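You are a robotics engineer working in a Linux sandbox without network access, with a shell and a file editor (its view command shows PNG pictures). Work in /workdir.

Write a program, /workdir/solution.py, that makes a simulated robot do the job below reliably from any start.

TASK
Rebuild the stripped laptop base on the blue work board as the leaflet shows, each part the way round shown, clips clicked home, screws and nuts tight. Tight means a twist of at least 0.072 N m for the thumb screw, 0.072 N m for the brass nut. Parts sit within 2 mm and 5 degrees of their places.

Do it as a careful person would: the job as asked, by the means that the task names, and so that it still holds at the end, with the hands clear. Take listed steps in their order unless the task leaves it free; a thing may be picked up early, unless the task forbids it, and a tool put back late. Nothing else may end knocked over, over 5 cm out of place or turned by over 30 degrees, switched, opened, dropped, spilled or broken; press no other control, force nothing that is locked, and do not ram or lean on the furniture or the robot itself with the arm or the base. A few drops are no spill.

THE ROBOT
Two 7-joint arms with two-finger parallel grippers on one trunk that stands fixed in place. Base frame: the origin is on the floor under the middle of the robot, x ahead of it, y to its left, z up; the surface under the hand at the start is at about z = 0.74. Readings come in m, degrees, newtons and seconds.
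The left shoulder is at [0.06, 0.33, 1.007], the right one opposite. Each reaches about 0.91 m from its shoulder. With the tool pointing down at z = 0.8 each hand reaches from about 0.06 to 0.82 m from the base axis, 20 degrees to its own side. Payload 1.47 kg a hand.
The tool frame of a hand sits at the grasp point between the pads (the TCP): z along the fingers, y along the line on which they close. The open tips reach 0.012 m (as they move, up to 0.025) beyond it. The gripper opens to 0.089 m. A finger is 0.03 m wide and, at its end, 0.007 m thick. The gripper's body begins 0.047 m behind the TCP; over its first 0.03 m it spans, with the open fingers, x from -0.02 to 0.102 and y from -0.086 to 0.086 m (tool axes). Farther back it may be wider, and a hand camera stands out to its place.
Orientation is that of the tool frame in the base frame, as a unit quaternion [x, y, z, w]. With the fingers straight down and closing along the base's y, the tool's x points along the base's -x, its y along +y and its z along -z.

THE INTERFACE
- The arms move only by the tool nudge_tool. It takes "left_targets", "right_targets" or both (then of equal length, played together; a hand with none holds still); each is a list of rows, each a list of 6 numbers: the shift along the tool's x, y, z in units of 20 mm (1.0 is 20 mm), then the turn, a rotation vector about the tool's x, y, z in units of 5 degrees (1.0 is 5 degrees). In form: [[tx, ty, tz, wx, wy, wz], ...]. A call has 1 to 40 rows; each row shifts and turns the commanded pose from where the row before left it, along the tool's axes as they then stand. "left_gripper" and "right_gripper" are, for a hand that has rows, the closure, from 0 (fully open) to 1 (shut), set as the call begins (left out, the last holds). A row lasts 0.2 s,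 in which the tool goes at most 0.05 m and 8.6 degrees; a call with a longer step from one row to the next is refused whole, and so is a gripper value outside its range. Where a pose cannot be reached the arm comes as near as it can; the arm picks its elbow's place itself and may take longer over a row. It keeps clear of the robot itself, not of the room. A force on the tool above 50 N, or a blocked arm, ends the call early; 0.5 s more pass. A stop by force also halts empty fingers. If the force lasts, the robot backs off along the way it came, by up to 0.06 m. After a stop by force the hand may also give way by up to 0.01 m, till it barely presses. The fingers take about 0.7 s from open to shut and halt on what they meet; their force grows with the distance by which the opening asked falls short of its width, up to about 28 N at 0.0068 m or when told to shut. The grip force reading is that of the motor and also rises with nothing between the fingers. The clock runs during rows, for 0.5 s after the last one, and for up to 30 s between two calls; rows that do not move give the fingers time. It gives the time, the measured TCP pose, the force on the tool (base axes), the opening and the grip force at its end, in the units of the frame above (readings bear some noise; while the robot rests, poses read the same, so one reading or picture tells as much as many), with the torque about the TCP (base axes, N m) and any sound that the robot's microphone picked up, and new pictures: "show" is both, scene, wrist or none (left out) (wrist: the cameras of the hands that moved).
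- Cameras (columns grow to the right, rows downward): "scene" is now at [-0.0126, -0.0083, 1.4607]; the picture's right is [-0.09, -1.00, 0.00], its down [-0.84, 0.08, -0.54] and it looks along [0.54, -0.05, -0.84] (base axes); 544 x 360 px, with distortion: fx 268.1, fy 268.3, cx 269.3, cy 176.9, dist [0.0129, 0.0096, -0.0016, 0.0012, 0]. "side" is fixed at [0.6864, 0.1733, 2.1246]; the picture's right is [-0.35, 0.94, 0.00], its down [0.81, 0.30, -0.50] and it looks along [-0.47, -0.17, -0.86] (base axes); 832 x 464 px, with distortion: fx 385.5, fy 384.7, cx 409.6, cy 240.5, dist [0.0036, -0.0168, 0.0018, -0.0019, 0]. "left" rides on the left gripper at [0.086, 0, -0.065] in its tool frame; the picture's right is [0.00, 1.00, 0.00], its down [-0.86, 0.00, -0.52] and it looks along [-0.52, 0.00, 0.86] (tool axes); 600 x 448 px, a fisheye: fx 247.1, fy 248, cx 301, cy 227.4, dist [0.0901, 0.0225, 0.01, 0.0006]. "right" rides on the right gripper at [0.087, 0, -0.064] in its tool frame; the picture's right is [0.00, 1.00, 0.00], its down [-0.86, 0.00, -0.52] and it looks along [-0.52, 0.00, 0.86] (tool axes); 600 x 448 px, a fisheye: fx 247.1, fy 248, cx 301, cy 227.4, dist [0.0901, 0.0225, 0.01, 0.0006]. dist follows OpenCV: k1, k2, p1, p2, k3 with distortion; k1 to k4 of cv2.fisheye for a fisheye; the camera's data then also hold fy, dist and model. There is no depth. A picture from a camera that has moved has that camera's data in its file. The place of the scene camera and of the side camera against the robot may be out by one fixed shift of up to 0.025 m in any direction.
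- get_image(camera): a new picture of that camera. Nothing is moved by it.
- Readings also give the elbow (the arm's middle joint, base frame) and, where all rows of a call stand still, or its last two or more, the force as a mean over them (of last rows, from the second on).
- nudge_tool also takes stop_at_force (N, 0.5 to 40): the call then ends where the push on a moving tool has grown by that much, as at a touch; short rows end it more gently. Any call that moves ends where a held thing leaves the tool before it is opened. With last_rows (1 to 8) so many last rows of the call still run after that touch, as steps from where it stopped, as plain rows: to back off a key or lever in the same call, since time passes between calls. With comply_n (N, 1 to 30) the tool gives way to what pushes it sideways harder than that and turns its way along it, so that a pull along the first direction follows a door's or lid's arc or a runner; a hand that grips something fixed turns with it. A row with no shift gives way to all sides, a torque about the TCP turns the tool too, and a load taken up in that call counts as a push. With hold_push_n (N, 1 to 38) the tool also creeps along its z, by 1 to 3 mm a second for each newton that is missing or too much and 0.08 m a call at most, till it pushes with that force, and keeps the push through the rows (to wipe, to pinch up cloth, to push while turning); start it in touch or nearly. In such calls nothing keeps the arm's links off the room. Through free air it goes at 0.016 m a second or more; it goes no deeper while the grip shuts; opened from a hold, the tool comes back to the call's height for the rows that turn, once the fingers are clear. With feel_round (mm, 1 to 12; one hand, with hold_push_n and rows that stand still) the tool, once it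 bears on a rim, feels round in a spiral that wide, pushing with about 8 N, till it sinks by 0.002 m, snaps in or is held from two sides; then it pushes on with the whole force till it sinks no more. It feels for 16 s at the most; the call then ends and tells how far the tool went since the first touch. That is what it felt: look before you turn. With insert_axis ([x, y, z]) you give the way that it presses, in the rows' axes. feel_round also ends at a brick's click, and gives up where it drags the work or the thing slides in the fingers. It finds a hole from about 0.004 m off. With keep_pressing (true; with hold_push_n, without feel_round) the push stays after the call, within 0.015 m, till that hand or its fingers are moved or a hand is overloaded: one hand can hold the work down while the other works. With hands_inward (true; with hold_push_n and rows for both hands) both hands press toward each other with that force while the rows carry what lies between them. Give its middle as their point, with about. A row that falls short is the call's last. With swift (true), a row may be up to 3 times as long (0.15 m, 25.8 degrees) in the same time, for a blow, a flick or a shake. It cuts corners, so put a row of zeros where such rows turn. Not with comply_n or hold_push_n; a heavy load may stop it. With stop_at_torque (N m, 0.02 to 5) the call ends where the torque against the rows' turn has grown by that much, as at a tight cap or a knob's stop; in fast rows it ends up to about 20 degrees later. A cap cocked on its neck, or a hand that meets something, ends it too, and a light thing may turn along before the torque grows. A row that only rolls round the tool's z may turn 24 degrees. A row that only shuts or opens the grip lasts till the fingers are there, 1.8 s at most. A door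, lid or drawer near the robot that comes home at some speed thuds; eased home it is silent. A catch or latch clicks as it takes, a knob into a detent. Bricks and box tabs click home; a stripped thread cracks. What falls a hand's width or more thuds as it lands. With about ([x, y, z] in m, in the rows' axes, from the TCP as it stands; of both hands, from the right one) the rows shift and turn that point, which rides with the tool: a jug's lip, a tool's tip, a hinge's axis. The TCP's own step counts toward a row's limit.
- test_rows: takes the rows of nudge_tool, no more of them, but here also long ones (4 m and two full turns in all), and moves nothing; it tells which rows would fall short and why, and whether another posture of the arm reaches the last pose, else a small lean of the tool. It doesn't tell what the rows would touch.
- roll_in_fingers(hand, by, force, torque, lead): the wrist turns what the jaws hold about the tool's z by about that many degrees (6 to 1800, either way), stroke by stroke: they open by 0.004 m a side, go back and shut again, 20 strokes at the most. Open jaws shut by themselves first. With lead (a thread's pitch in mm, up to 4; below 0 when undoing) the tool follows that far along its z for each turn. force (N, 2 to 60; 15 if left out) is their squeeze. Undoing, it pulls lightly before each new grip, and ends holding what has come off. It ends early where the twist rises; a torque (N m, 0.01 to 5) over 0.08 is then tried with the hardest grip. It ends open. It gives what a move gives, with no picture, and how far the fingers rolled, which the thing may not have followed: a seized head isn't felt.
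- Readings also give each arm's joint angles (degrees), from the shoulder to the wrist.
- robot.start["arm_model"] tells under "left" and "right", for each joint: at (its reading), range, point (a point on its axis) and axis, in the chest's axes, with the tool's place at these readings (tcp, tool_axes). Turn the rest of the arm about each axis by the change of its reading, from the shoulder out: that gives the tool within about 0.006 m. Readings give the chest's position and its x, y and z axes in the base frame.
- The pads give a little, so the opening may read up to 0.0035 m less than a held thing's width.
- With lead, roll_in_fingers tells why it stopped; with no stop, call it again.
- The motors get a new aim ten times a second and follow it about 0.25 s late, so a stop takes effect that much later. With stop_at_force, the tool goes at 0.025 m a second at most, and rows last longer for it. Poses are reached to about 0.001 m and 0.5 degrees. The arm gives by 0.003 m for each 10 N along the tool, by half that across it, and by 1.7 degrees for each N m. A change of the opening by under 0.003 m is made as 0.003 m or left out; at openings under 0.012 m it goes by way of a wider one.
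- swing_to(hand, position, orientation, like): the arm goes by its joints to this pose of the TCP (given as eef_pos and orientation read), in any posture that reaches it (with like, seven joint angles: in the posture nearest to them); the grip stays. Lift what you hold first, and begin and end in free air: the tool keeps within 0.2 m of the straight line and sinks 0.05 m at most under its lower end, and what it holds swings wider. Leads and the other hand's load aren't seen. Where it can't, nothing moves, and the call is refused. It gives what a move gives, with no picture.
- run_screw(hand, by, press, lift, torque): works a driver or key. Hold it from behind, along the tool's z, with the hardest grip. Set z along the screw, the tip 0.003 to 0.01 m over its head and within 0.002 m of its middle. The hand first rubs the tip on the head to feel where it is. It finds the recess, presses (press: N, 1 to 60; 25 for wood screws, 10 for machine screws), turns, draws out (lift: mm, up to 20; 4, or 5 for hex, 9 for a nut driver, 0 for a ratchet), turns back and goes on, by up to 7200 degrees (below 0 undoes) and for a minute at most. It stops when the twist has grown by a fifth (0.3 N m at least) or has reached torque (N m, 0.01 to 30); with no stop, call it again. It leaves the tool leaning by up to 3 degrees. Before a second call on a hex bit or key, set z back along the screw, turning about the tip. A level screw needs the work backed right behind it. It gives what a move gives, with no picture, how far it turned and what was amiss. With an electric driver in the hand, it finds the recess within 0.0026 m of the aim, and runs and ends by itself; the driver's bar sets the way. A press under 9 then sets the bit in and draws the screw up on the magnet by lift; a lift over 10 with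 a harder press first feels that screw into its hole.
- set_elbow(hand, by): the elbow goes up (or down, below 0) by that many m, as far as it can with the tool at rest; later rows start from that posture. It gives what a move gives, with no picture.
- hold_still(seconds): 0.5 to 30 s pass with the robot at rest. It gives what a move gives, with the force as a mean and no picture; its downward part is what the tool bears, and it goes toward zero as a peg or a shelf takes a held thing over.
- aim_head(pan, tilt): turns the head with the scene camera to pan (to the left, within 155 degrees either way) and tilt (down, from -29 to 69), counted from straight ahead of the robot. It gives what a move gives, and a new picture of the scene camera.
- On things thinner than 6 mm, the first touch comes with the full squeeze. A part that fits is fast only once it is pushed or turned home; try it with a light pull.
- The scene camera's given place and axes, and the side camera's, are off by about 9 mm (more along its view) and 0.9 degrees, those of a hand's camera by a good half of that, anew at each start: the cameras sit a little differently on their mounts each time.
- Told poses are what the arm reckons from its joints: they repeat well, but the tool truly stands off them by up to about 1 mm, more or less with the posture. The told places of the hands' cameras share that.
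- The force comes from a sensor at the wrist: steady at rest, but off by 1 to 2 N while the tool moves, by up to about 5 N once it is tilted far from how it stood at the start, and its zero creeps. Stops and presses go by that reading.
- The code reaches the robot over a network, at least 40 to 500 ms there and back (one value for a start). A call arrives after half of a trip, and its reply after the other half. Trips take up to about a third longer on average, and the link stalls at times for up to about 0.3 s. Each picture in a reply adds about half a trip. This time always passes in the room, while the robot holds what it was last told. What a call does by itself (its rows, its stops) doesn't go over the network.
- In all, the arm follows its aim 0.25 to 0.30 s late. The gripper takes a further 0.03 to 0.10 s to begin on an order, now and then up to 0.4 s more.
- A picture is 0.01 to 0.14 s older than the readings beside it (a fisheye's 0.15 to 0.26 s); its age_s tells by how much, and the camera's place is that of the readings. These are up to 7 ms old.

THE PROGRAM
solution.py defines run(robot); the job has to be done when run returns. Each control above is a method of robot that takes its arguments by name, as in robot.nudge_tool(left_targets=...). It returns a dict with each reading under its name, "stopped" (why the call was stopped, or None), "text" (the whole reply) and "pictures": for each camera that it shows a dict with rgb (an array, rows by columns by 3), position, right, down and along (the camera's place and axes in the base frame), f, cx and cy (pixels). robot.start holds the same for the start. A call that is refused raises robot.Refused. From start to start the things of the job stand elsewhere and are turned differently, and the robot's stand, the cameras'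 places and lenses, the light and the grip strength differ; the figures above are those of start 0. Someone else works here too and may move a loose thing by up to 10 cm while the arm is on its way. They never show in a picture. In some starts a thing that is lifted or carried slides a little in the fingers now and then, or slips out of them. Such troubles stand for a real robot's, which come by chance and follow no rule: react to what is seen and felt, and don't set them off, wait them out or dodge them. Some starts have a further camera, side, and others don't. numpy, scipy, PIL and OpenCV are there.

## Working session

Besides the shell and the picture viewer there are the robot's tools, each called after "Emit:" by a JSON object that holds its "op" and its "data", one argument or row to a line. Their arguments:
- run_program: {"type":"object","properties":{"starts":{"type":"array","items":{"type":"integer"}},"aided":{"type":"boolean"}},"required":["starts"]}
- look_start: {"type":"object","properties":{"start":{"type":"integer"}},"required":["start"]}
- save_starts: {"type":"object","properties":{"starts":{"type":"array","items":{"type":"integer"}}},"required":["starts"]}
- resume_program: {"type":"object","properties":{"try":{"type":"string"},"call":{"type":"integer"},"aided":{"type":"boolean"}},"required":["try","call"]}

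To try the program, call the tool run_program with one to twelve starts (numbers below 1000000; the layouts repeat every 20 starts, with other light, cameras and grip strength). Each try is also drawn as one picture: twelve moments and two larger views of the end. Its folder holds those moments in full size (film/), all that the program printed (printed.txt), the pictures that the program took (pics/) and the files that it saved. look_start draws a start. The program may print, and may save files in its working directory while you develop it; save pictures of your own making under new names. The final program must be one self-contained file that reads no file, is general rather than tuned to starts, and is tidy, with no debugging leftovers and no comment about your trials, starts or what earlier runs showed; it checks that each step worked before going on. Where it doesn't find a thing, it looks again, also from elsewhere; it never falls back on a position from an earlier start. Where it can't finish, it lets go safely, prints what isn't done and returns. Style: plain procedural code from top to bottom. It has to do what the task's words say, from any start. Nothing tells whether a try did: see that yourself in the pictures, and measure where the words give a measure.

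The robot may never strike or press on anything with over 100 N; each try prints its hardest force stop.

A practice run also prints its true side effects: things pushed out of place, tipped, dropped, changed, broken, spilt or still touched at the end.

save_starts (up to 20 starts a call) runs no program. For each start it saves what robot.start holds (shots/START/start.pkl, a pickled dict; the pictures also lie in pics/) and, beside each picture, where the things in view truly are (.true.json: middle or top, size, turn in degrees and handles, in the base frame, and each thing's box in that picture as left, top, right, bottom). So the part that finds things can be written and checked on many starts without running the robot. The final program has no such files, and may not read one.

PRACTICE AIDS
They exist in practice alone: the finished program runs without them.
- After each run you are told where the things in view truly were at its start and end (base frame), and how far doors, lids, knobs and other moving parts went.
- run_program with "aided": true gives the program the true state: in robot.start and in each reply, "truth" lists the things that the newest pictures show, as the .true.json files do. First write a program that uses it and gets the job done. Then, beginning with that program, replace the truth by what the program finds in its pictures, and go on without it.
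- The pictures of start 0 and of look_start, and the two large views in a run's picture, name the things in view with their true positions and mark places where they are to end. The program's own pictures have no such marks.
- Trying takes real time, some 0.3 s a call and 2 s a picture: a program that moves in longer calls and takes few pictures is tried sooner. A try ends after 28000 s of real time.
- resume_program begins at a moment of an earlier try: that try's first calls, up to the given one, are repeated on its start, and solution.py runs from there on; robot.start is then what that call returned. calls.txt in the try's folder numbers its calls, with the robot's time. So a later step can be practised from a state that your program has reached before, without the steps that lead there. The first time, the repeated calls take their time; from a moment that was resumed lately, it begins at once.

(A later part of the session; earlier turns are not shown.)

```bash
cd /workdir/runs; for r in 011_start0 011_start10 011_start6; do echo == $r; cut -c1-210 $r/log.txt | sed -n 1,75p; done | head -230
```

```text
== 011_start0
   2 p000    8.0 STEP 0 fan
   4 p001   10.9 examined fan 1 5.77 [[ 346.04 -508.08  747.89] r[ -0.4  -0.6 177.9]] level 5.76 [[ 346.02 -508.1   747.93] r[ -0.   -0.  177.9]] [3.2, 3.3, 3.7]
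   4 p001   10.9 plan right put [[ 0.    0.   27.08] r[  0. 180.   0.]] 65 2.22 0.86
   6 p002   14.3 examined fan 2 5.03 [[ 346.11 -507.99  747.71] r[ -0.3  -1.6 177.9]] level 4.97 [[ 346.07 -508.06  747.8 ] r[ -0.   -0.1 177.9]] [2.9, 3.0, 3.2]
   6 p002   14.3 plan right put [[ 0.    0.   27.08] r[  0. 180.   0.]] 65 1.49 0.65
   8 p002   18.4 down 0.12 [-0.17 -0.07 -0.12] 64.80 [0. 0. 0.]
   9 p002   19.9 shut [[-0.04 -0.13  0.32] r[0.  0.  0.2]] 55.90 [0.  0.2 0.2] 27.5
  10 p003   19.9 in hand [ 0.2   0.03 -0.08] [ 0.09 -0.29 -0.14] 0.58
  15 p005   29.2 in hand [ 0.23  0.01 -0.18] [ 0.04 -0.21 -0.11] 0.71
  15 p005   29.2 slip [ 0.03 -0.02 -0.1 ] [-0.04  0.08  0.03] 55.90
  15 p005   29.2 host base [-0.06 -0.48 -0.06] [-0.01 -0.05 -0.07] 0.73
  16 p005   30.5 hover [[ 0.41  0.11 12.45] r[-0.1  0.1 -0. ]]
  17 p005   32.9 touch [[0.83 0.2  4.15] r[-0.1  0.1 -0.2]] [-0.8 -0.1  0.4] [-0.06  0.01 -0.03]
  19 p006   50.2    !! nudge_tool the right tool went since the first touch: [-0.0004, 0.0001, -0.0039]
  19 p006   50.2 felt [[ 0.12  0.54 -0.05] r[-0.2  0.5 -0.7]] [-8.  -6.7 11.3]
  20 p006   51.4 eased [[0.57 0.8  0.75] r[-0.   0.7 -0.8]] [ 0.4 -3.1 -1.3]
  21 p006   54.2 pushed [[ 1.88  0.93 -3.15] r[-0.2  0.7 -1. ]] [-10.9  -7.1  23.5] 55.90
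  23 p007   56.6 opened [[ 1.47  0.37 -3.15] r[-0.5  0.7 -1. ]] [ 0.1 -2.1 -1.3]
  27 p009   60.3 host base [0.26 0.35 0.18] [ 0.06 -0.04 -0.02] 0.63
  27 p009   60.3 CHECK fan [[-0.11  0.05  0.14] r[-0.9  0.1 -0.3]] 0.71 TRUE [  63. -103.    6.] yaw -90.0 tilt 0
  29 p009   65.0 press 4 [0.39 0.21 0.29] [ 0.  -0.1  0.5]
  31 p009   69.2 press 30 [2.99 1.11 0.49] [-2.1 -0.6  4.3]
  33 p009   73.9    !! nudge_tool heard: snap
  33 p009   73.9 press 40 [ 4.29  2.71 -1.41] [-0.5  0.1  2.5]
  38 p011   78.2 host base [ 0.19  0.31 -0.31] [ 0.07 -0.01  0.07] 0.73
  38 p011   78.2 CHECK fan [[-0.14 -0.08 -0.92] r[-1.  -0.2 -0.8]] 0.74 TRUE [  63. -103.    5.] yaw -91.0 tilt 0
  38 p011   78.2 STATE 0 real 307
  38 p011   78.2 STEP 1 speaker
  41 p012   84.6 examined speaker 1 4.16 [[381.96 251.7  747.37] r[-0.4 -0.  -4.7]] level 4.14 [[381.96 251.75 747.29] r[-0.  -0.  -4.7]] [2.7, 4.1, 4.1]
  41 p012   84.6 plan left put [[ 0.    0.   33.99] r[ 127.3 -127.3   -0. ]] 25 2.31 0.92
  43 p013   86.9 examined speaker 2 4.48 [[382.05 251.74 747.18] r[-0.1 -0.2 -4.7]] level 4.48 [[382.   251.75 747.18] r[-0.  -0.  -4.7]] [2.2, 4.5, 4.5]
  43 p013   86.9 plan left put [[ 0.    0.   33.99] r[ 127.3 -127.3   -0. ]] 25 2.32 0.84
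  45 p013   90.3 down 0.13 [ 0.5   0.46 -0.13] 24.80 [ 0.  -0.3  1.2]
  46 p013   91.3 shut [[-0.38 -0.17  0.43] r[ 0.1  0.1 -0.1]] 15.90 [ 0.5 -0.2  0.6] 19.6
  47 p014   91.3 in hand [-0.1   0.06 -0.79] [-0.18  0.78  0.03] 0.82
  52 p016   97.1 in hand [ 0.2   0.12 -1.38] [-0.26  0.21  0.19] 0.89
  52 p016   97.1 slip [ 0.29  0.06 -0.6 ] [-0.08 -0.56  0.16] 15.90
  52 p016   97.1 host base [0.74 0.08 0.16] [-0.1   0.02 -0.43] 0.66
  53 p016   98.4 hover [[-0.11 -0.47 10.52] r[ 0.2 -0.1 -0. ]]
  54 p016  101.2 touch [[-0.18 -0.48 -1.28] r[ 0.2 -0.1 -0. ]] [-0.4  0.1  0.6] [-0.01 -0.04 -0.01]
  55 p016  104.3 pushed [[ 0.32 -0.18 -3.18] r[ 0.2 -0.1 -0. ]] [-0.9 -0.5  1. ] 15.90
  57 p017  105.4 opened [[-0.98 -0.19 -3.49] r[ 0.2  0.  -0. ]] [-0.4 -0.3  0.3]
  61 p019  109.2 host base [-0.2   0.34 -0.5 ] [-0.02 -0.09 -0.05] 0.69
  61 p019  109.2 CHECK speaker [[ 0.31  0.38 -0.14] r[-0.2  0.3 -0.1]] 0.82 TRUE [-89. 101.   6.] yaw -90.0 tilt 0
  63 p019  115.9 press 4 [-0.1  -0.2   0.02] [ 0.2 -0.5  0.2]
  65 p019  119.5 press 30 [ 0.6  -0.6   0.22] [-0.2  1.   2.5]
  67 p019  124.2 press 40 [ 2.1  -3.2   0.32] [-0.5  0.2  4.1]
  72 p021  128.9 host base [-0.21 -0.21  0.19] [ 0.03 -0.06  0.02] 0.65
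  72 p021  128.9 CHECK speaker [[ 0.68 -0.17 -0.25] r[ 0.  -0.7 -0. ]] 0.68 TRUE [-89. 100.   6.] yaw -90.0 tilt 0
  72 p021  128.9 STATE 1 real 506
  72 p021  128.9 STEP 2 speaker
  74 p022  132.8 examined speaker 1 3.96 [[451.8  356.28 747.26] r[  0.1   0.6 175.8]] level 3.94 [[451.82 356.31 747.22] r[  0.    0.  175.8]] [2.3, 3.6, 3.9]
  74 p022  132.8 plan left put [[ 0.    0.   30.99] r[127.3 127.3   0. ]] 25 1.08 0.90
  76 p023  134.9 examined speaker 2 3.88 [[451.88 356.26 747.32] r[  0.3   0.7 175.8]] level 3.88 [[451.92 356.31 747.31] r[  0.    0.1 175.9]] [2.0, 3.9, 3.9]
  76 p023  134.9 plan left put [[ 0.    0.   30.99] r[127.3 127.3   0. ]] 25 0.97 0.84
  78 p023  138.2 down 0.40 [-0.17 -0.16 -0.4 ] 24.30 [ 0.1 -0.2  0.4]
  79 p023  139.2 shut [[0.17 0.06 0.2 ] r[ 0.2 -0.  -0.3]] 15.90 [ 0.2 -0.1  0.4] 22.1
  80 p024  139.2 in hand [ 0.2   0.08 -0.86] [0.09 1.18 0.13] 0.82
  85 p026  147.5 in hand [ 0.39  0.09 -1.11] [0.13 1.12 0.13] 0.89
  85 p026  147.5 slip [ 0.2   0.02 -0.25] [ 0.05 -0.06 -0.  ] 15.90
  85 p026  147.5 host base [0.7  0.22 0.37] [-0.06 -0.01 -0.01] 0.65
  86 p026  148.7 hover [[ 0.14 -0.    9.88] r[-0.2 -0.  -0. ]]
  87 p026  151.4 touch [[-0.05  0.4   0.08] r[-0.2 -0.  -0. ]] [-0.3  0.3  1.3] [0.   0.01 0.  ]
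  88 p026  154.2 pushed [[-0.65  1.3  -0.82] r[-0.2 -0.  -0.2]] [-6.1 11.5 27.4] 15.90
  90 p027  156.2 opened [[-0.65  0.7   0.08] r[-0.2 -0.  -0. ]] [0.2 0.  0.8]
  94 p029  159.9 host base [-0.15 -0.47  0.09] [0.01 0.03 0.05] 0.65
  94 p029  159.9 CHECK speaker [[ 0.39 -0.12 -0.24] r[-0.5  0.5  0.2]] 0.72 TRUE [ -89. -100.    6.] yaw -90.0 tilt 0
  96 p029  166.9 press 4 [-0.09 -0.55 -0.12] [-0.2  0.4  0.8]
  98 p029  171.7 press 30 [ 0.21 -5.55 -0.22] [ 0.6 -0.5  2.1]
 100 p029  176.3 press 40 [ 1.31 -9.45 -1.02] [-5.1  6.3 29.8]
 105 p031  181.2 host base [ 0.41 -0.12 -0.23] [ 0.05 -0.08 -0.02] 0.68
 105 p031  181.2 CHECK speaker [[-0.09 -0.22 -0.13] r[-0.1 -0.4 -0.4]] 0.68 TRUE [ -90. -101.    6.] yaw -90.0 tilt 0
 105 p031  181.2 STATE 2 real 709
 105 p031  181.2 STEP 3 drive
 107 p032  184.5 examined drive 1 5.99 [[510.5  134.93 746.06] r[ 1.3 -1.3 -0.1]] level 5.92 [[510.58 134.87 746.1 ] r[ 0.  -0.1 -0.1]] [3.8]
== 011_start10
   2 p000    4.9 STEP 7 mainboard
   4 p001    9.6 examined mainboard 1 4.22 [[ 657.8  -270.    761.59] r[ 0.1 -0.1  0. ]] level 4.22 [[ 657.81 -269.98  761.57] r[ 0. -0.  0.]] [1.2]
   4 p001    9.6 plan right put [[ 10.  -34.   30.7] r[180.  -0.   0.]] 68 0.48 0.58
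   6 p002   11.9 examined mainboard 2 4.06 [[ 657.73 -269.87  761.69] r[ 0.  -0.3 -0. ]] level 4.01 [[ 657.75 -269.86  761.69] r[ 0.  -0.1 -0. ]] [1.1]
   6 p002   11.9 plan right put [[ 10.  -34.   30.7] r[180.  -0.   0.]] 68 0.43 0.54
   8 p002   15.6 down -0.39 [-0.51 -0.36  0.39] 67.90 [-0.1  0.   0.1]
   9 p002   16.6 shut [[-0.19  0.06 -0.59] r[-0.1  0.1  0. ]] 58.80 [ 0.  -0.2  0. ] 20.0
  10 p003   16.6 in hand [-0.14 -0.09  0.14] [-0.23 -0.06 -0.07] 0.54
  15 p005   23.8 in hand [-0.13 -0.04  0.08] [-0.17  0.06  0.03] 0.54
  15 p005   23.8 slip [ 0.01  0.06 -0.05] [0.06 0.12 0.1 ] 58.80
  15 p005   23.8 host base [-0.09  0.25 -0.03] [-0.13 -0.11 -0.04] 0.73
  16 p005   25.2 hover [[0.31 0.41 9.4 ] r[0.1 0.1 0.1]]
  17 p005   27.8 touch [[ 0.01 -0.33  0.03] r[-0.1  0.1 -0. ]] [ 0.  -0.1  0.6] [-0.1   0.05 -0.01]
  19 p006   29.3 opened [[ 0.01 -0.33 -0.07] r[-0.1  0.1 -0. ]] [-0.1  0.   0.2]
  23 p008   33.0 host base [-0.05 -0.03 -0.05] [-0.02 -0.08  0.01] 0.71
  23 p008   33.0 CHECK mainboard [[ 0.29 -0.38 -0.15] r[ 0.  -0.3 -0. ]] 0.58 TRUE [-18. -58.  15.] yaw -90.0 tilt 0
  23 p008   33.0 STATE 7 real 110
  23 p008   33.0 STEP 10 processor
  25 p009   37.3 examined processor 1 6.40 [[434.82 -52.24 755.81] r[ 1.1  2.1 -0.2]] level 6.32 [[434.82 -52.28 755.75] r[ 0.   0.  -0.1]] [3.2, 4.2, 4.3]
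  25 p009   37.3 plan right put [[ 0.    0.   25.03] r[127.3 127.3   0. ]] 44 0.21 0.86
  27 p010   39.6 examined processor 2 6.29 [[434.83 -52.22 756.21] r[ 2.7  0.7 -0.3]] level 6.00 [[434.83 -52.28 755.82] r[ 0.1  0.  -0.2]] [3.3, 4.3, 4.4]
  27 p010   39.6 plan right put [[ 0.    0.   25.03] r[127.3 127.3   0. ]] 44 0.12 0.80
  29 p010   43.2 down -0.76 [0.41 0.36 0.76] 44.10 [ 0.1 -0.1  0.2]
  30 p010   45.0 shut [[-0.51 -0.56 -0.26] r[0.  0.1 0. ]] 34.70 [ 0.  -0.2  0.4] 16.1
  31 p011   45.0 in hand [-0.17  0.26  0.26] [-0.37  1.06  0.59] 0.68
  36 p013   51.4 in hand [-0.6   0.22  0.48] [-0.09  1.34  0.13] 0.62
  36 p013   51.4 slip [-0.43 -0.05  0.22] [ 0.27  0.28 -0.46] 34.70
  36 p013   51.4 host mainboard [0.1  0.05 0.23] [-0.01  0.02  0.1 ] 0.59
  37 p013   52.7 hover [[-0.6  -0.04  4.33] r[ 0.1 -0.2 -0.2]]
  38 p013   53.4    !! nudge_tool stopped in row 2 (right hand): the held thing left the tool; the commanded pose is now the measured one
  38 p013   53.4 touch [[0.43 0.05 4.73] r[0.1 0.  0.1]] [-0.4  0.1  3.3] [-0.09 -0.02 -0.01]
  40 p014   54.7 opened [[ 0.03 -0.05  4.73] r[0.1 0.  0.3]] [-0.1  0.   0.3]
  44 p016   58.5 host mainboard [-0.05  0.07  0.06] [-0.01  0.03  0.04] 0.60
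  44 p016   58.5 CHECK processor [[5.27 0.04 1.58] r[ 2.7 -2.  -0.7]] 0.80 TRUE [ -3. -92.  14.] yaw -91.0 tilt 4
  44 p016   58.5 STATE 10 real 198
  44 p016   58.5 STEP 11 heat sink
  46 p017   62.8 examined heat sink 1 4.97 [[ 467.31 -204.96  763.99] r[ 1.1 -1.3 -0.6]] level 4.98 [[ 467.63 -205.03  764.49] r[ 0.  -0.  -0.5]] [4.5, 4.6, 5.0]
  46 p017   62.8 plan right put [[ 66.   -47.    21.86] r[180.  -0.   0.]] 19.30 0.66 0.63
  48 p018   65.7 examined heat sink 2 5.08 [[ 467.77 -205.09  764.67] r[ 0.9 -0.3 -0.6]] level 5.11 [[ 467.9  -205.11  764.78] r[ 0.1 -0.  -0.6]] [5.0, 5.1, 5.1]
  48 p018   65.7 plan right put [[ 66.   -47.    21.86] r[180.  -0.   0.]] 19.30 0.60 0.69
  50 p018   69.8 down -0.60 [-0.04  0.24  0.6 ] 19.20 [ 0.2 -0.1  0.1]
  51 p018   70.9 shut [[ 0.05 -0.14 -0.4 ] r[-0.1  0.   0.3]] 10.50 [0.3 0.  0.1] 21.1
  52 p019   70.9 in hand [ 0.27  0.09 -1.63] [-0.18 -0.83 -0.15] 0.50
  57 p021   77.1 in hand [ 0.99 -0.27  1.29] [0.11 0.89 0.08] 0.51
  57 p021   77.1 slip [ 0.73 -0.36  2.92] [0.3  1.72 0.23] 10.50
  57 p021   77.1 host mainboard [-0.3   0.29 -0.16] [-0.08 -0.04 -0.45] 0.52
  58 p021   78.5 hover [[ 0.43  0.73 17.28] r[ 0.2  0.2 -0.2]]
  59 p021   81.0 touch [[0.38 0.76 9.06] r[ 0.3  0.5 -0.1]] [-0.5 -0.1  0.9] [-0.02  0.07 -0.02]
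  61 p022   82.3 opened [[0.39 0.25 8.03] r[-0.1 -0.   0.1]] [ 0.  -0.1  0. ]
  65 p024   86.4 host mainboard [ 0.29 -0.32 -0.16] [0.06 0.02 0.41] 0.57
  65 p024   86.4 CHECK heat sink [[-2.25  1.65  8.06] r[ 1.6  3.3 -1.2]] 0.51 TRUE [  33. -100.   19.] yaw -90.0 tilt 2
  65 p024   86.4 STATE 11 real 283
  65 p024   86.4 STEP 12 nut
  67 p025   89.2 examined nut 1 6.41 [[ 509.63 -294.92  748.12] r[  -1.3    0.3 -164.2]] level 6.31 [[ 509.76 -294.93  748.14] r[  -0.     0.  -163.7]] [3.2, 3.4, 6.3]
  67 p025   89.2 plan right put [[ 0.    0.   29.43] r[ 90.  155.9   0. ]] 21.40 0.17 0.88
  69 p026   91.5 examined nut 2 6.20 [[ 509.15 -294.6   748.38] r[ -1.3   4.7 -74.6]] level 5.91 [[ 509.77 -294.87  748.15] r[ -0.    0.  -74.2]] [3.7, 4.0, 6.2]
  69 p026   91.5 plan right put [[ 0.    0.   29.43] r[ 90.  155.9   0. ]] 21.40 0.15 0.75
  71 p026   95.0 down 0.42 [ 0.52 -0.08 -0.42] 21.70 [0.  0.  0.6]
  72 p026   96.1 shut [[-0.59  0.2   0.52] r[ 0.   0.1 -0. ]] 11.90 [0.1 0.1 0.1] 18.4
  73 p027   96.1 in hand [-0.48  0.08  0.55] [ 0.01 -1.02 -0.  ] 0.71
  78 p029  105.3 in hand [ 0.27 -0.01 -0.17] [ 0.01 -1.1  -0.  ] 0.61
  78 p029  105.3 slip [ 0.74 -0.08 -0.72] [ 0.   -0.08  0.  ] 11.90
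  78 p029  105.3 host mainboard [0.42 0.28 0.24] [ 0.05  0.14 -0.06] 0.59
  79 p029  106.6 hover [[ 0.02 -0.22 11.02] r[-0.4 -0.2  0.1]]
  80 p029  108.0 touch [[ 0.66  0.01 10.72] r[-0.3 -0.1  0.1]] [ 0.1 -0.1  0.3] [0. 0. 0.]
  82 p030  116.0    !! nudge_tool the right tool went since the first touch: [-0.0028, 0.0008, -0.0059] | stopped in row 3 (right hand): it sank and bears again, or is held from two sides; the commanded pose is
  82 p030  116.0 felt [[-1.04  1.8   4.72] r[-0.4  0.3  0.1]] [ 0.5 -0.1  1.1]
  84 p031  118.4 turned [[0.45 1.41 4.42] r[  -0.2   -0.3 -105.2]] [ 1.4 -0.8  3.3] [0.   0.02 0.  ]
  85 p031  120.4 turned [[-0.55  0.04  4.33] r[  0.6   1.  149.8]] [ 0.3 -1.1  4. ] [-0.06  0.04  0.01]
  86 p031  121.7 eased [[-0.61  0.04  4.33] r[  0.4   1.1 149.8]] [ 2.5 -1.1  0.7]
  88 p032  123.0 opened [[-1.13  1.67  4.03] r[  0.3   1.  149.9]] [ 0.  -0.2  0. ]
  92 p033  129.4 TOP 4.12 TRUE [ -9. -63.  26.] yaw 130.0 tilt 0
  95 p033  133.1 grip depth 4 -0.20
  96 p033  182.0    !! roll_in_fingers fingers rolled: 720.0 | strokes: 6
  96 p033  182.0 rolled [-1.27  1.11 -1.08] 18.50 [-0.1  0.  -0.1]
== 011_start6
   2 p000    9.1 STEP 7 mainboard
   4 p001   12.6 examined mainboard 1 4.06 [[ 557.82 -169.91  763.04] r[ 0.1 -0.1  0.1]] level 4.05 [[ 557.83 -169.89  763.04] r[ 0.1 -0.   0.1]] [1.3]
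   4 p001   12.6 plan right put [[ 10.  -34.   30.7] r[  0. 180.   0.]] 68 0.33 0.61
   6 p002   14.9 examined mainboard 2 3.82 [[ 557.86 -169.97  763.19] r[0.  0.  0.2]] level 3.81 [[ 557.86 -169.96  763.19] r[0.  0.  0.2]] [1.2]
   6 p002   14.9 plan right put [[ 10.  -34.   30.7] r[  0. 180.   0.]] 68 0.29 0.54
   8 p002   18.4 down 0.32 [-0.04 -0.06 -0.32] 68.00 [0.5 0.  0.1]
   9 p002   19.5 shut [[0.04 0.06 0.52] r[-0.  -0.1  0.1]] 58.80 [-0.1  0.   1. ] 21.5
  10 p003   19.5 in hand [-0.12  0.1  -0.14] [-0.09 -0.03 -0.03] 0.45
  15 p005   26.3 in hand [-0.2   0.17 -0.18] [-0.05 -0.06 -0.01] 0.44
  15 p005   26.3 slip [-0.08  0.07 -0.04] [ 0.04 -0.03  0.02] 58.80
  15 p005   26.3 host base [-0.29  0.47  0.31] [-0.18  0.46 -0.09] 0.54
  16 p005   27.8 hover [[ 0.02  0.08 10.11] r[ 0.2 -0.1  0.2]]
  17 p005   30.2 touch [[ 0.34 -0.13  1.35] r[0.1 0.  0.2]] [0.4 0.3 0.4] [-0.1   0.05  0.01]
  19 p006   31.6 opened [[ 0.34 -0.13  1.35] r[0.1 0.  0.2]] [ 0.4 -0.1  0.3]
  23 p008   35.4 host base [ 0.2  -0.88  0.91] [-0.12  0.53  0.17] 0.71
  23 p008   35.4 CHECK mainboard [[-0.11  0.12 -0.1 ] r[-0.1  0.2 -0.1]] 0.50 TRUE [-18. -58.  15.] yaw -90.0 tilt 0
  23 p008   35.4 STATE 7 real 100
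  23 p008   35.4 STEP 8 screw
  26 p009   43.1 examined screw 1 5.86 [[406.51 505.1  752.38] r[-112.4   20.1  119.7]] level 5.06 [[406.71 504.98 752.67] r[-116.2   21.1  116.3]] [5.3, 5.4, 5.5]
  26 p009   43.1 plan left pass on [[-21.77   0.34  15.5 ] r[ 0.7 90.  -0.7]] 20.67 72.61 0.75
  28 p010   45.8 examined screw 2 5.28 [[406.5  504.98 753.98] r[-108.8   20.4  123.1]] level 4.88 [[407.3  504.82 755.35] r[-116.9   21.2  117.2]] [4.9, 5.2, 5.2]
  28 p010   45.8 plan left pass on [[-21.77   0.56  15.5 ] r[ 1.2 90.  -1.2]] 20.66 32.83 0.55
  30 p010   49.6 down 0.34 [ 0.04  0.83 -0.34] 20.00 [-0.1  0.   0.1]
  31 p010   50.7 shut [[-0.1  -0.48  0.56] r[-0.3  0.1 -0.1]] 12.00 [0.3 0.  0.1] 23.7
  32 p011   50.7 in hand [-0.24 -0.16  0.33] [ 0.    0.12 -0.01] 0.46
  35 p011   60.6 laid [1.54 0.02 0.87] [-0.3  0.5  1.3]
  39 p012   65.6 examined screw 1 5.21 [[ 331.1  -171.07  753.17] r[-88.5  53.6  89.5]] level 5.07 [[ 331.   -171.1   753.08] r[-88.2  54.7  88.2]] [4.9, 5.0, 5.2]
  39 p012   65.6 plan left offer [[-21.33   0.68 -16.2 ] r[ 1.4 90.  -1.4]] 11.90 0.02 0.60
  41 p013   68.4 examined screw 2 5.13 [[ 328.53 -165.89  749.8 ] r[ 3.9  3.  -0.6]] level 5.07 [[ 329.11 -166.77  750.32] r[ 0.   0.  -0.7]] [4.9, 5.1, 5.1]
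  41 p013   68.4 plan left put [[ 0.    0.   30.41] r[127.3 127.3   0. ]] 20.60 0.01 0.61
  43 p014   71.3 examined screw 3 5.47 [[ 329.05 -166.48  759.79] r[   0.8 -173.3  -16.8]] level 4.86 [[ 328.38 -165.38  759.86] r[ -1.1 180.    0. ]] [5.2, 5.4, 5.5]
  43 p014   71.3 plan left tip [[ 14.37   0.   -17.61] r[ 0. -0. -0.]] 20.67 1.15 0.79
  44 p014   76.0    !! nudge_tool left hand out of reach, approached as far as the arm can: row 13 (row 13: the arm would meet the other arm; short by 0.001 m and 6.0 degrees)
  45 p015   76.0 examined screw 4 5.23 [[ 331.36 -170.5   754.14] r[-83.9  49.3  95.7]] level 4.91 [[ 331.09 -170.17  754.29] r[-90.7  53.   91.4]] [5.1, 5.1, 5.2]
  45 p015   76.0 plan left pass on [[ 0.   21.77  5.5 ] r[ 69.3  69.3 -69.3]] 20.67 25.95 0.66
  47 p016   81.7 examined screw 5 5.33 [[ 328.87 -166.19  759.29] r[   1.2 -173.7  -17.7]] level 4.60 [[ 328.24 -165.    759.35] r[ -1.8 180.   -0. ]] [5.2, 5.2, 5.3]
  47 p016   81.7 plan left tip [[-14.37   0.   -17.61] r[  -0.    0. -180.]] 17.67 2.39 0.72
  48 p016   87.6    !! nudge_tool left hand out of reach, approached as far as the arm can: row 15 (row 15: the arm would meet the other arm; short by 0.012 m and 0.0 degrees)
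  58 p021  101.0 found screw [[ 325.01 -166.23  756.99] r[ 11.4  85.9 -12.6]] 3.55
  60 p022  103.6 examined screw 1 4.87 [[ 328.39 -165.89  761.62] r[  0.4 179.9   0.3]] level 5.01 [[ 328.43 -165.84  761.57] r[  0.1 180.    0. ]] [4.8, 4.8, 4.9]
  60 p022  103.6 plan right tip [[-14.37  -0.   -17.61] r[   0.   -0. -180.]] 20.67 0.05 0.65
  62 p023  106.0 examined screw 2 4.18 [[ 328.7  -166.04  759.54] r[ -1.4 176.   -1. ]] level 4.06 [[ 328.63 -166.22  759.88] r[ -0.7 180.   -0. ]] [3.8, 4.1, 4.2]
  62 p023  106.0 plan right tip [[-14.37   0.   -17.61] r[ -0.  -0. 180.]] 20.67 0.00 0.44
  64 p023  110.0 down -0.19 [0.14 0.08 0.19] 20.00 [ 0.4 -0.1  0.3]
  65 p023  111.3 shut [[-0.16 -0.18 -0.09] r[ 0.  -0.  -0.1]] 8.80 [ 0.4 -0.1  0.2] 17.9
  66 p024  111.3 in hand [ 0.88 -0.53  0.62] [-0.18 -0.19 -0.01] 0.30
  68 p024  119.2    !! nudge_tool right hand out of reach, approached as far as the arm can: row 19 (row 19: the arm would meet the robot's body; short by 0.001 m and 8.0 degrees)
  69 p024  121.7    !! nudge_tool right hand out of reach, approached as far as the arm can: row 6 (row 6: the arm would meet the robot's body; short by 0.004 m and 1.0 degrees)
  69 p024  121.7 laid [ 0.16  1.24 43.73] [ 0.9 -0.7  0.7]
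  71 p024  123.6    !! nudge_tool right hand out of reach, approached as far as the arm can: row 1 (row 1: the arm would meet the robot's body; short by 0.006 m and 0.0 degrees)
  72 p024  124.5    !! nudge_tool right hand out of reach, approached as far as the arm can: row 1 (row 1: the arm would meet the robot's body; short by 0.014 m and 0.0 degrees)
  74 p025  133.0 examined screw 1 6.23 [[ 323.01 -167.53  758.74] r[  0.5 179.9  -0.7]] level 5.83 [[ 323.22 -167.44  758.61] r[  0.9 180.    0. ]] [4.2, 6.2, 6.2]
  74 p025  133.0 plan left tip [[ -0.   -14.37 -17.61] r[ -0.   0. -90.]] 20.67 0.03 0.72
  76 p026  135.7 examined screw 2 3.54 [[ 322.89 -167.56  758.63] r[ -0.2 178.9  -0.6]] level 3.39 [[ 323.52 -167.23  757.11] r[  0.9 180.    0. ]] [2.7, 3.5, 3.5]
  76 p026  135.7 moved? 0.03
  76 p026  135.7 examined screw 1 0.60 [[ 301.55 -154.31  754.55] r[-23.6  87.7  23.6]] level 0.59 [[ 301.48 -154.28  754.55] r[-23.6  87.7  23.6]] [0.5, 0.6, 0.6]
  77 p026  138.0    !! nudge_tool stops so far: 1, the hardest at 62 N | stopped in row 3 (left hand): the force on the tool passed its limit at 62 N (the readings are from after the stop) (hand on the other ar
  78 p026  138.9    !! nudge_tool right hand out of reach, approached as far as the arm can: row 1 (row 1: the arm would meet the robot's body; short by 0.026 m and 0.0 degrees) | stops so far: 2, the hardest a
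```

```bash
cd /workdir/runs; for r in 011_start1 011_start13; do echo == $r; cut -c1-190 $r/log.txt | grep -v -E 'examined|in hand|slip' | sed -n 12,80p; done | head -150
```

```text
== 011_start1
  21 p006   38.3 pushed [[ 1.78 -0.17 -5.59] r[-0.6 -0.3 -0.3]] [-7.3 -7.2 25.1] 56.00
  23 p007   41.2 opened [[ 1.28 -0.22 -5.79] r[-0.8 -0.3 -0.3]] [-0.1 -0.3 -1.9]
  27 p009   45.8 host base [-2.14  2.55  1.04] [0.14 0.03 0.05] 0.17
  27 p009   45.8 CHECK fan [[ 1.1   2.76 -3.39] r[ 1.2  2.9 -1.1]] 0.15 TRUE [  -9. -107.   46.] yaw -90.0 tilt 11
  27 p009   45.8 STATE 0 real 181
  27 p009   45.8 STEP 1 speaker
  28 p009   49.1    !! nudge_tool heard: pop
  38 p014   61.5 found speaker [[464.02 297.5  747.22] r[ -0.7   0.2 -74.8]] 5.40
  40 p015   65.5 plan left put [[ 0.    0.   30.99] r[ 127.3 -127.3   -0. ]] 25 1.22 0.86
  42 p016   68.4 plan left put [[ 0.    0.   30.99] r[ 127.3 -127.3   -0. ]] 25 1.19 0.80
  44 p016   72.7 down 0.48 [-0.29 -0.35 -0.48] 24.80 [ 0.  -0.4  0.2]
  45 p016   74.0 shut [[0.29 0.35 0.28] r[-0.   0.  -0.1]] 16.00 [-0.2 -0.6  0. ] 20.2
  51 p019   82.1 host base [ 1.58 -0.68 -0.19] [-0.02 -0.   -0.07] 0.05
  52 p019   83.9 hover [[-0.16 -0.13 11.03] r[-0.  -0.1  0.3]]
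  53 p019   87.2 touch [[ 0.14 -0.34 -4.37] r[ 0.1 -0.1  0.3]] [-0.1 -0.2  0.5] [ 0.02 -0.02 -0.01]
  54 p019   90.0 pushed [[ 0.44 -0.64 -6.27] r[ 0.1 -0.1  0.3]] [ 0.1 -0.4 -0.4] 16.00
  56 p020   91.7 opened [[ 0.65  0.05 -6.37] r[ 0.1 -0.1  0.3]] [-0.5 -0.4  0. ]
  60 p022   96.0 host base [ 1.11 -0.41 -0.02] [-0.   -0.01 -0.15] 0.06
  60 p022   96.0 CHECK speaker [[ 0.53 -0.76 -3.78] r[-0.5 -0.1  0.5]] 0.87 TRUE [-91.  99.   3.] yaw -89.0 tilt 0
  62 p022  104.1 press 4 [ 0.42 -0.24 -3.41] [ 0.1 -0.4  0.6]
  64 p022  108.2 press 30 [ 0.32 -0.14 -3.61] [-0.5  0.4  2.7]
  66 p022  112.8 press 40 [ 0.92 -1.64 -3.31] [-2.1  0.1  5.4]
  71 p024  118.4 host base [ 1.27 -0.12 -0.19] [ 0.01 -0.01 -0.23] 0.08
  71 p024  118.4 CHECK speaker [[ 0.72 -0.68 -3.5 ] r[-0.3 -0.2  0.3]] 0.83 TRUE [-91.  99.   3.] yaw -89.0 tilt 0
  71 p024  118.4 STATE 1 real 404
  71 p024  118.4 STEP 2 speaker
  73 p025  125.9 plan left put [[ 0.    0.   30.99] r[127.3 127.3   0. ]] 25 0.27 0.92
  75 p026  128.7 plan left put [[ 0.    0.   30.99] r[127.3 127.3   0. ]] 25 0.19 0.86
  77 p026  133.0 down 0.02 [ 0.16 -0.47 -0.02] 24.80 [ 0.  -0.6 -0.2]
  78 p026  134.2 shut [[-0.25  0.46  0.22] r[-0.  -0.  -0.2]] 16.00 [ 0.  -0.4 -0.1] 19.5
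  84 p029  143.6 host base [-0.08  1.9   0.01] [ 0.    0.   -0.09] 0.07
  85 p029  145.6 hover [[-1.65  1.43 20.13] r[0.3 0.1 0.3]]
  86 p029  147.0 touch [[-1.09  1.49 20.13] r[0.1 0.1 0.3]] [0.  0.4 2. ] [ 0.   -0.03  0.  ]
  88 p030  165.2    !! nudge_tool the left tool went since the first touch: [-0.0016, -0.0034, 0.0003]
  88 p030  165.2 felt [[ 0.93  3.49 19.03] r[-0.1  0.3  0.6]] [2.7 0.5 8.2]
  89 p030  166.6 eased [[ 3.39  2.87 19.62] r[-0.1 -0.2 -0.4]] [ 0.6 -0.2  1.5]
  90 p030  169.6 pushed [[ 2.61  5.46 17.53] r[ 0.2 -0.  -0.5]] [-0.1  7.7 27.5] 16.40
  92 p031  172.2 opened [[ 2.47  6.01 17.63] r[ 0.3  0.1 -0.5]] [ 0.1 -0.6  0.4]
  96 p033  176.6 host base [ 2.76 -0.45 -0.04] [0.   0.   0.17] 0.07
  96 p033  176.6 CHECK speaker [[-3.42 -0.66 -4.53] r[-0.9 -0.8 -0.4]] 0.22 TRUE [ -96. -102.   29.] yaw 90.0 tilt 12
  96 p033  176.6 STATE 2 real 672
  96 p033  176.6 STEP 3 drive
 100 p034  185.7 plan left put [[ 0.    0.   26.94] r[180.  -0.   0.]] 63 0.85 0.81
 102 p035  188.8 plan left put [[ 0.    0.   24.94] r[180.  -0.   0.]] 63 0.22 0.75
 104 p035  193.4 down 0.01 [ 0.3   0.47 -0.01] 62.80 [-0.4 -0.1 -0.1]
 105 p035  195.1 shut [[-0.1  -0.57 -0.09] r[0.  0.1 0.1]] 54.00 [-0.3 -0.4 -0.2] 27.6
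 111 p038  202.4 host base [ 1.45 -1.29  0.03] [-0.01  0.01  0.18] 0.07
 112 p038  204.3 hover [[-0.73  0.16  6.88] r[-0.1  0.1 -0. ]]
 113 p038  206.7 touch [[-0.04  0.42 -5.02] r[-0.1 -0.  -0. ]] [ 0.1 -0.6 -0.7] [0.1  0.01 0.  ]
 114 p038  209.6 pushed [[ 0.96 -0.24 -6.02] r[-0.2 -0.  -0. ]] [-1.5  1.2  2.6] 54.00
 116 p039  211.3 opened [[-0.34 -0.38 -6.22] r[-0.1 -0.  -0. ]] [-0.1 -0.1 -0.1]
 120 p041  215.9 host base [ 1.59 -0.92 -0.22] [-0.01 -0.01 -0.07] 0.08
 120 p041  215.9 CHECK drive [[ 1.04 -0.52 -5.16] r[-0.1 -1.4  0.2]] 0.65 TRUE [-23.  80.   1.] yaw -90.0 tilt 0
 122 p041  222.4 press 4 [ 0.41 -0.52 -3.81] [-0.4  0.5  0.9]
 124 p041  226.9 press 30 [ 0.61 -3.42 -3.61] [-2.4  0.2  6. ]
 126 p041  232.0 press 40 [ 2.41 -4.32 -4.01] [-3.4  2.  11.2]
 131 p043  238.2 host base [ 1.7  -0.73 -0.16] [ 0.01 -0.01  0.04] 0.06
 131 p043  238.2 CHECK drive [[ 0.92  0.95 -5.18] r[-0.5 -0.9 -0.2]] 0.65 TRUE [-23.  81.   1.] yaw -90.0 tilt 0
 131 p043  238.2 STATE 3 real 845
 131 p043  238.2 STEP 4 switch card
 133 p044  242.7 plan left put [[ 0.    0.   28.66] r[127.3 127.3   0. ]] 23 0.53 0.70
 135 p045  245.3 plan left put [[ 0.    0.   28.66] r[127.3 127.3   0. ]] 23 0.39 0.63
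 137 p045  249.2 down -0.23 [0.22 0.83 0.23] 22.40 [ 0.3 -0.8 -0.1]
 138 p045  250.4 shut [[-0.12 -0.44 -0.43] r[0.  0.2 0.1]] 14.00 [-0.2 -0.8  0. ] 22.3
 144 p048  259.0 host base [ 1.67 -1.03 -0.16] [-0.01 -0.02 -0.07] 0.06
 145 p048  260.8 hover [[-0.5  -0.17  7.5 ] r[ 0.1  0.  -0.2]]
 146 p048  263.5 touch [[-0.15 -0.01 -5.2 ] r[0.1 0.  0.3]] [-0.7 -0.2 -0.1] [ 0.04 -0.1  -0.01]
 147 p048  266.8 pushed [[ 0.08 -0.46 -9.  ] r[-0.  -0.2  0.3]] [-9.8  5.8 25.4] 14.00
 149 p049  269.1 opened [[ 0.06 -0.52 -9.1 ] r[0.1 0.  0.3]] [-0.2 -0.3 -0.1]
== 011_start13
  23 p008   30.2 STATE 7 real 91
  23 p008   30.2 STEP 10 processor
  25 p009   34.0 plan right put [[ 0.    0.   25.03] r[127.3 127.3   0. ]] 44 0.31 0.84
  27 p010   36.2 plan right put [[ 0.    0.   25.03] r[127.3 127.3   0. ]] 44 0.18 0.85
  29 p010   39.6 down 0.20 [-0.19  0.45 -0.2 ] 44.00 [-0.1 -0.6  0. ]
  30 p010   40.6 shut [[-0.19 -0.54  1.78] r[ 0.  -0.1  0.1]] 27.20 [-1.  -0.4  4. ] 0.6
  35 p011   49.5 plan left put [[ 0.    0.   25.03] r[ 127.3 -127.3   -0. ]] 44 31.78 0.87
  37 p012   51.7 plan left put [[ 0.    0.   25.03] r[ 127.3 -127.3   -0. ]] 44 34.12 0.87
  39 p012   54.9 down -0.28 [-0.08  0.09  0.28] 44.00 [0.1 0.  0.1]
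  40 p012   56.5 shut [[ 0.08 -0.09  0.02] r[-0.  -0.2 -0.1]] 34.80 [-0.1 -0.1  0.2] 27.3
  43 p013   60.1    !! nudge_tool stopped in row 10 (left hand): the held thing left the tool; the commanded pose is now the measured one
  54 p018   74.3 found processor [[ 443.05 -111.19  763.23] r[-0.3  3.8  6.2]] 4.16
  56 p019   76.6 plan right put [[ 0.    0.   25.03] r[127.3 127.3   0. ]] 44 5.34 0.80
  58 p020   78.9 plan right put [[ 0.    0.   25.03] r[127.3 127.3   0. ]] 44 0.01 0.76
  60 p020   82.2 down -0.06 [0.1  0.01 0.06] 44.00 [-0.2 -0.3 -0.4]
  61 p020   83.2 shut [[-0.06 -0.41  0.64] r[ 0.  -0.1 -0.2]] 26.90 [ 0.  -0.3  1.2] 0.6
  66 p021   92.7 plan left put [[ 0.    0.   25.03] r[ 127.3 -127.3   -0. ]] 44 32.79 0.81
  68 p022   94.9 plan left put [[ 0.    0.   25.03] r[ 127.3 -127.3   -0. ]] 44 32.78 0.75
  70 p022   99.0 down 0.26 [-0.09  0.59 -0.26] 43.50 [ 0.  -0.1  0. ]
  71 p022  100.6 shut [[-0.02 -0.5   0.56] r[0. 0. 0.]] 34.30 [-0.2  0.4  2.4] 27.2
  77 p025  105.4 host mainboard [ 0.66 -0.67 -0.36] [ 0.05  0.01 -0.18] 0.51
  78 p025  106.5 hover [[ 0.55 -0.26  4.99] r[-0.2 -0.2  0.2]]
  79 p025  107.9 touch [[ 0.37 -0.48  3.19] r[-0.1 -0.   0.2]] [-0.1 -0.3  0. ] [0.04 0.01 0.02]
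  81 p026  109.0 opened [[ 0.65 -0.59  3.69] r[-0.1 -0.2  0.2]] [ 0.  -0.3  1.2]
  85 p028  112.5 host mainboard [ 0.05  0.07 -0.04] [ 0.07 -0.03  0.01] 0.51
  85 p028  112.5 CHECK processor [[-0.08  0.09 -0.33] r[ 0.3  0.2 -0.3]] 0.82 TRUE [ -8. -92.  13.] yaw -90.0 tilt 0
  87 p028  117.7 press 4 [ 0.42 -0.72 -0.51] [ 0.1 -0.1  0.4]
  89 p028  121.8 press 30 [ 0.52 -0.72 -0.51] [-0.5  1.1  2.5]
  91 p028  126.4 press 40 [ 0.52 -0.82 -1.11] [-8.7 15.2 33.9]
  96 p030  131.3 host mainboard [ 0.2  -0.36  0.19] [ 0.04 -0.01 -0.09] 0.49
  96 p030  131.3 CHECK processor [[-0.01  0.14 -0.01] r[ 0.6 -0.2 -0.4]] 0.75 TRUE [ -7. -92.  13.] yaw -90.0 tilt 0
  96 p030  131.3 STATE 10 real 447
  96 p030  131.3 STEP 11 heat sink
  99 p031  136.9 plan right put [[ 66.   -47.    21.86] r[180.  -0.   0.]] 19.30 0.25 0.61
 101 p032  140.3 plan right put [[ 66.   -47.    21.86] r[180.  -0.   0.]] 19.30 0.20 0.69
 103 p032  144.1 down 0.21 [-0.43  0.49 -0.21] 19.20 [-0.1 -0.2 -0.3]
 104 p032  145.1 shut [[ 0.53 -0.49  0.22] r[-0.  -0.1  0.1]] 10.40 [-0.3 -0.2 -0.3] 20.7
 106 p033  146.7    !! nudge_tool stopped in row 3 (right hand): the held thing left the tool; the commanded pose is now the measured one
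 117 p038  158.9 found heat sink [[ 318.99 -304.11  765.88] r[ 0.3 -0.4 -1.3]] 5.03
 119 p039  161.9 plan right put [[ 66.   -47.    21.86] r[180.  -0.   0.]] 19.30 0.24 0.57
 121 p040  164.5 plan right put [[ 66.   -47.    21.86] r[180.  -0.   0.]] 19.30 0.19 0.70
 123 p040  168.4 down 0.20 [ 0.43  0.31 -0.2 ] 19.60 [-0.1 -0.5 -0.1]
 124 p040  169.4 shut [[-0.33 -0.31  0.3 ] r[ 0.   0.  -0.2]] 10.40 [-0.1 -0.6 -0.1] 19.1
 130 p043  174.9 host mainboard [-1.23  0.77 -0.7 ] [-0.07 -0.03  0.01] 0.50
 131 p043  176.1 hover [[ 0.02 -0.08 17.18] r[ 0.  -0.1  0.1]]
 132 p043  179.1 touch [[0.78 0.04 3.28] r[ 0.  -0.1  0.1]] [-0.6 -0.8  0.4] [ 0.08 -0.08 -0.01]
 134 p044  180.4 opened [[0.78 0.04 3.28] r[ 0.  -0.1  0.1]] [-0.1 -0.6  0. ]
 138 p046  184.3 host mainboard [0.45 0.31 0.3 ] [-0.02 -0.    0.08] 0.50
 138 p046  184.3 CHECK heat sink [[-0.12  0.46  2.26] r[ 1.5  0.1 -0.1]] 0.49 TRUE [  35. -101.   12.] yaw -90.0 tilt 0
 138 p046  184.3 STATE 11 real 602
 138 p046  184.3 STEP 12 nut
 140 p047  186.9 plan right put [[ 0.    0.   29.43] r[ 127.3 -127.3   -0. ]] 21.40 0.19 0.89
 142 p048  189.0 plan right put [[ 0.    0.   29.43] r[ 127.3 -127.3   -0. ]] 21.40 0.15 0.87
 144 p048  192.3 down 0.44 [ 0.15  0.08 -0.44] 20.70 [-0.1 -0.5 -0.3]
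 145 p048  193.3 shut [[-0.05 -0.12  0.53] r[0.2 0.2 0.1]] 11.20 [-0.2 -0.3 -0.2] 18.5
 151 p051  202.3 host mainboard [-0.26  0.06  0.21] [0.12 0.13 0.13] 0.57
 152 p051  203.5 hover [[-0.42 -0.14 10.8 ] r[ 0.2 -0.   0.1]]
 153 p051  205.4 touch [[-0.03  0.19  4.9 ] r[ 0.2 -0.   0.1]] [ 0.  -0.7  0.6] [0.09 0.02 0.01]
 155 p052  212.6    !! nudge_tool the right tool went since the first touch: [-0.002, -0.0012, -0.0004] | stopped in row 3 (right hand): it sank and bears again, or is held from two sides; t
 155 p052  212.6 felt [[ 1.11 -0.94  4.52] r[ 0.7  1.3 -0.2]] [ 0.2 -0.3  0.5]
 157 p053  214.8 turned [[ 0.79 -0.45  4.31] r[  -0.5    1.6 -105.3]] [-1.  -0.4  2.1] [ 0.06 -0.04  0.01]
 158 p053  216.9 turned [[ 0.74 -0.28  3.92] r[  1.8  -1.  149.4]] [-1.  -0.7  2.2] [ 0.03 -0.08  0.01]
 159 p053  218.1 eased [[ 0.68 -0.29  3.92] r[  2.   -0.9 149.7]] [-0.1 -0.2 -0.1]
 161 p054  219.2 opened [[ 0.73 -0.37  3.92] r[  2.   -0.9 149.7]] [-0.3 -0.6 -0.3]
 165 p055  225.1 TOP 3.93 TRUE [ -8. -65.  26.] yaw 143.0 tilt 0
 168 p055  228.5 grip depth 4 -0.30
 169 p055  277.2    !! roll_in_fingers fingers rolled: 720.0 | strokes: 5
 169 p055  277.2 rolled [-0.78 -0.58 -0.77] 18.40 [ 0.  -0.5 -0.4]
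 173 p056  283.1 TOP 2.83 TRUE [ -8. -64.  25.] yaw 142.0 tilt 0
```

```bash
cd /workdir/runs; cut -c1-220 011_start1/log.txt | sed -n 1,24p; cat 011_start1/printed.txt | tail -20; ls 011_start1 | grep -v '^p[0-9]'
```

```text
   2 p000    4.7 STEP 0 fan
   4 p001    9.4 examined fan 1 5.57 [[ 389.88 -334.29  747.4 ] r[0.1 0.5 0.2]] level 5.56 [[ 389.92 -334.28  747.52] r[-0.   0.   0.3]] [3.5, 3.6, 3.7]
   4 p001    9.4 plan right put [[ 0.    0.   27.08] r[180.  -0.   0.]] 65 0.33 0.81
   6 p002   12.5 examined fan 2 5.21 [[ 389.86 -334.32  747.13] r[0.4 0.7 0.1]] level 5.14 [[ 389.91 -334.31  747.36] r[0.  0.  0.2]] [3.2, 3.4, 3.5]
   6 p002   12.5 plan right put [[ 0.    0.   27.08] r[180.  -0.   0.]] 65 0.33 0.64
   8 p002   16.8 down -0.34 [ 0.07 -0.02  0.34] 64.80 [ 0.  -0.3  0.1]
   9 p002   18.5 shut [[-0.07  0.12  0.06] r[-0.2 -0.   0.1]] 56.00 [0.2 0.1 0.2] 27.2
  10 p003   18.5 in hand [-0.15 -0.08  0.15] [ 0.23 -0.7  -0.03] 0.59
  15 p005   26.5 in hand [-0.49 -0.    0.46] [ 0.92 -0.86  0.03] 0.62
  15 p005   26.5 slip [-0.34  0.08  0.31] [ 0.69 -0.16  0.07] 56.00
  15 p005   26.5 host base [0.06 0.67 0.05] [ 0.27 -0.13  0.13] 0.75
  16 p005   28.4 hover [[-0.35 -0.13 11.91] r[-0.1  0.1 -0.2]]
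  17 p005   30.9 touch [[-0.21  0.24  3.41] r[-0.1  0.1 -0.2]] [-0.1 -0.7  0.3] [ 0.02 -0.02  0.02]
  19 p006   33.7    !! nudge_tool the right tool went since the first touch: [-0.0001, -0.0002, -0.0007] | heard: snap | stopped in row 3 (right hand): it sank and bears again, or is held from two sides; the commanded po
  19 p006   33.7 felt [[ 0.16 -0.24 -0.79] r[-0.4 -0.1 -0.2]] [ 0.1 -0.1  0.4]
  20 p006   35.2 eased [[ 0.16 -0.24 -0.79] r[-0.4 -0.1 -0.2]] [-0.1 -0.2  0.3]
  21 p006   38.3 pushed [[ 1.78 -0.17 -5.59] r[-0.6 -0.3 -0.3]] [-7.3 -7.2 25.1] 56.00
  23 p007   41.2 opened [[ 1.28 -0.22 -5.79] r[-0.8 -0.3 -0.3]] [-0.1 -0.3 -1.9]
  27 p009   45.8 host base [-2.14  2.55  1.04] [0.14 0.03 0.05] 0.17
  27 p009   45.8 CHECK fan [[ 1.1   2.76 -3.39] r[ 1.2  2.9 -1.1]] 0.15 TRUE [  -9. -107.   46.] yaw -90.0 tilt 11
  27 p009   45.8 STATE 0 real 181
  27 p009   45.8 STEP 1 speaker
  28 p009   49.1    !! nudge_tool heard: pop
  30 p010   51.7 examined speaker 1 -2.53 [[387.   305.05 760.33] r[-140.9  110.8   -0.4]] level -2.54 [[387.12 305.11 760.33] r[-141.4  111.3   -0. ]] [-2.6, -2.6, -2.5]
calls.txt
film
film.png
log.txt
pics
printed.txt
replies.txt
solution.py
state_0.pkl
state_1.pkl
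state_18.pkl
state_2.pkl
state_3.pkl
state_4.pkl
state_5.pkl
state_6.pkl
```

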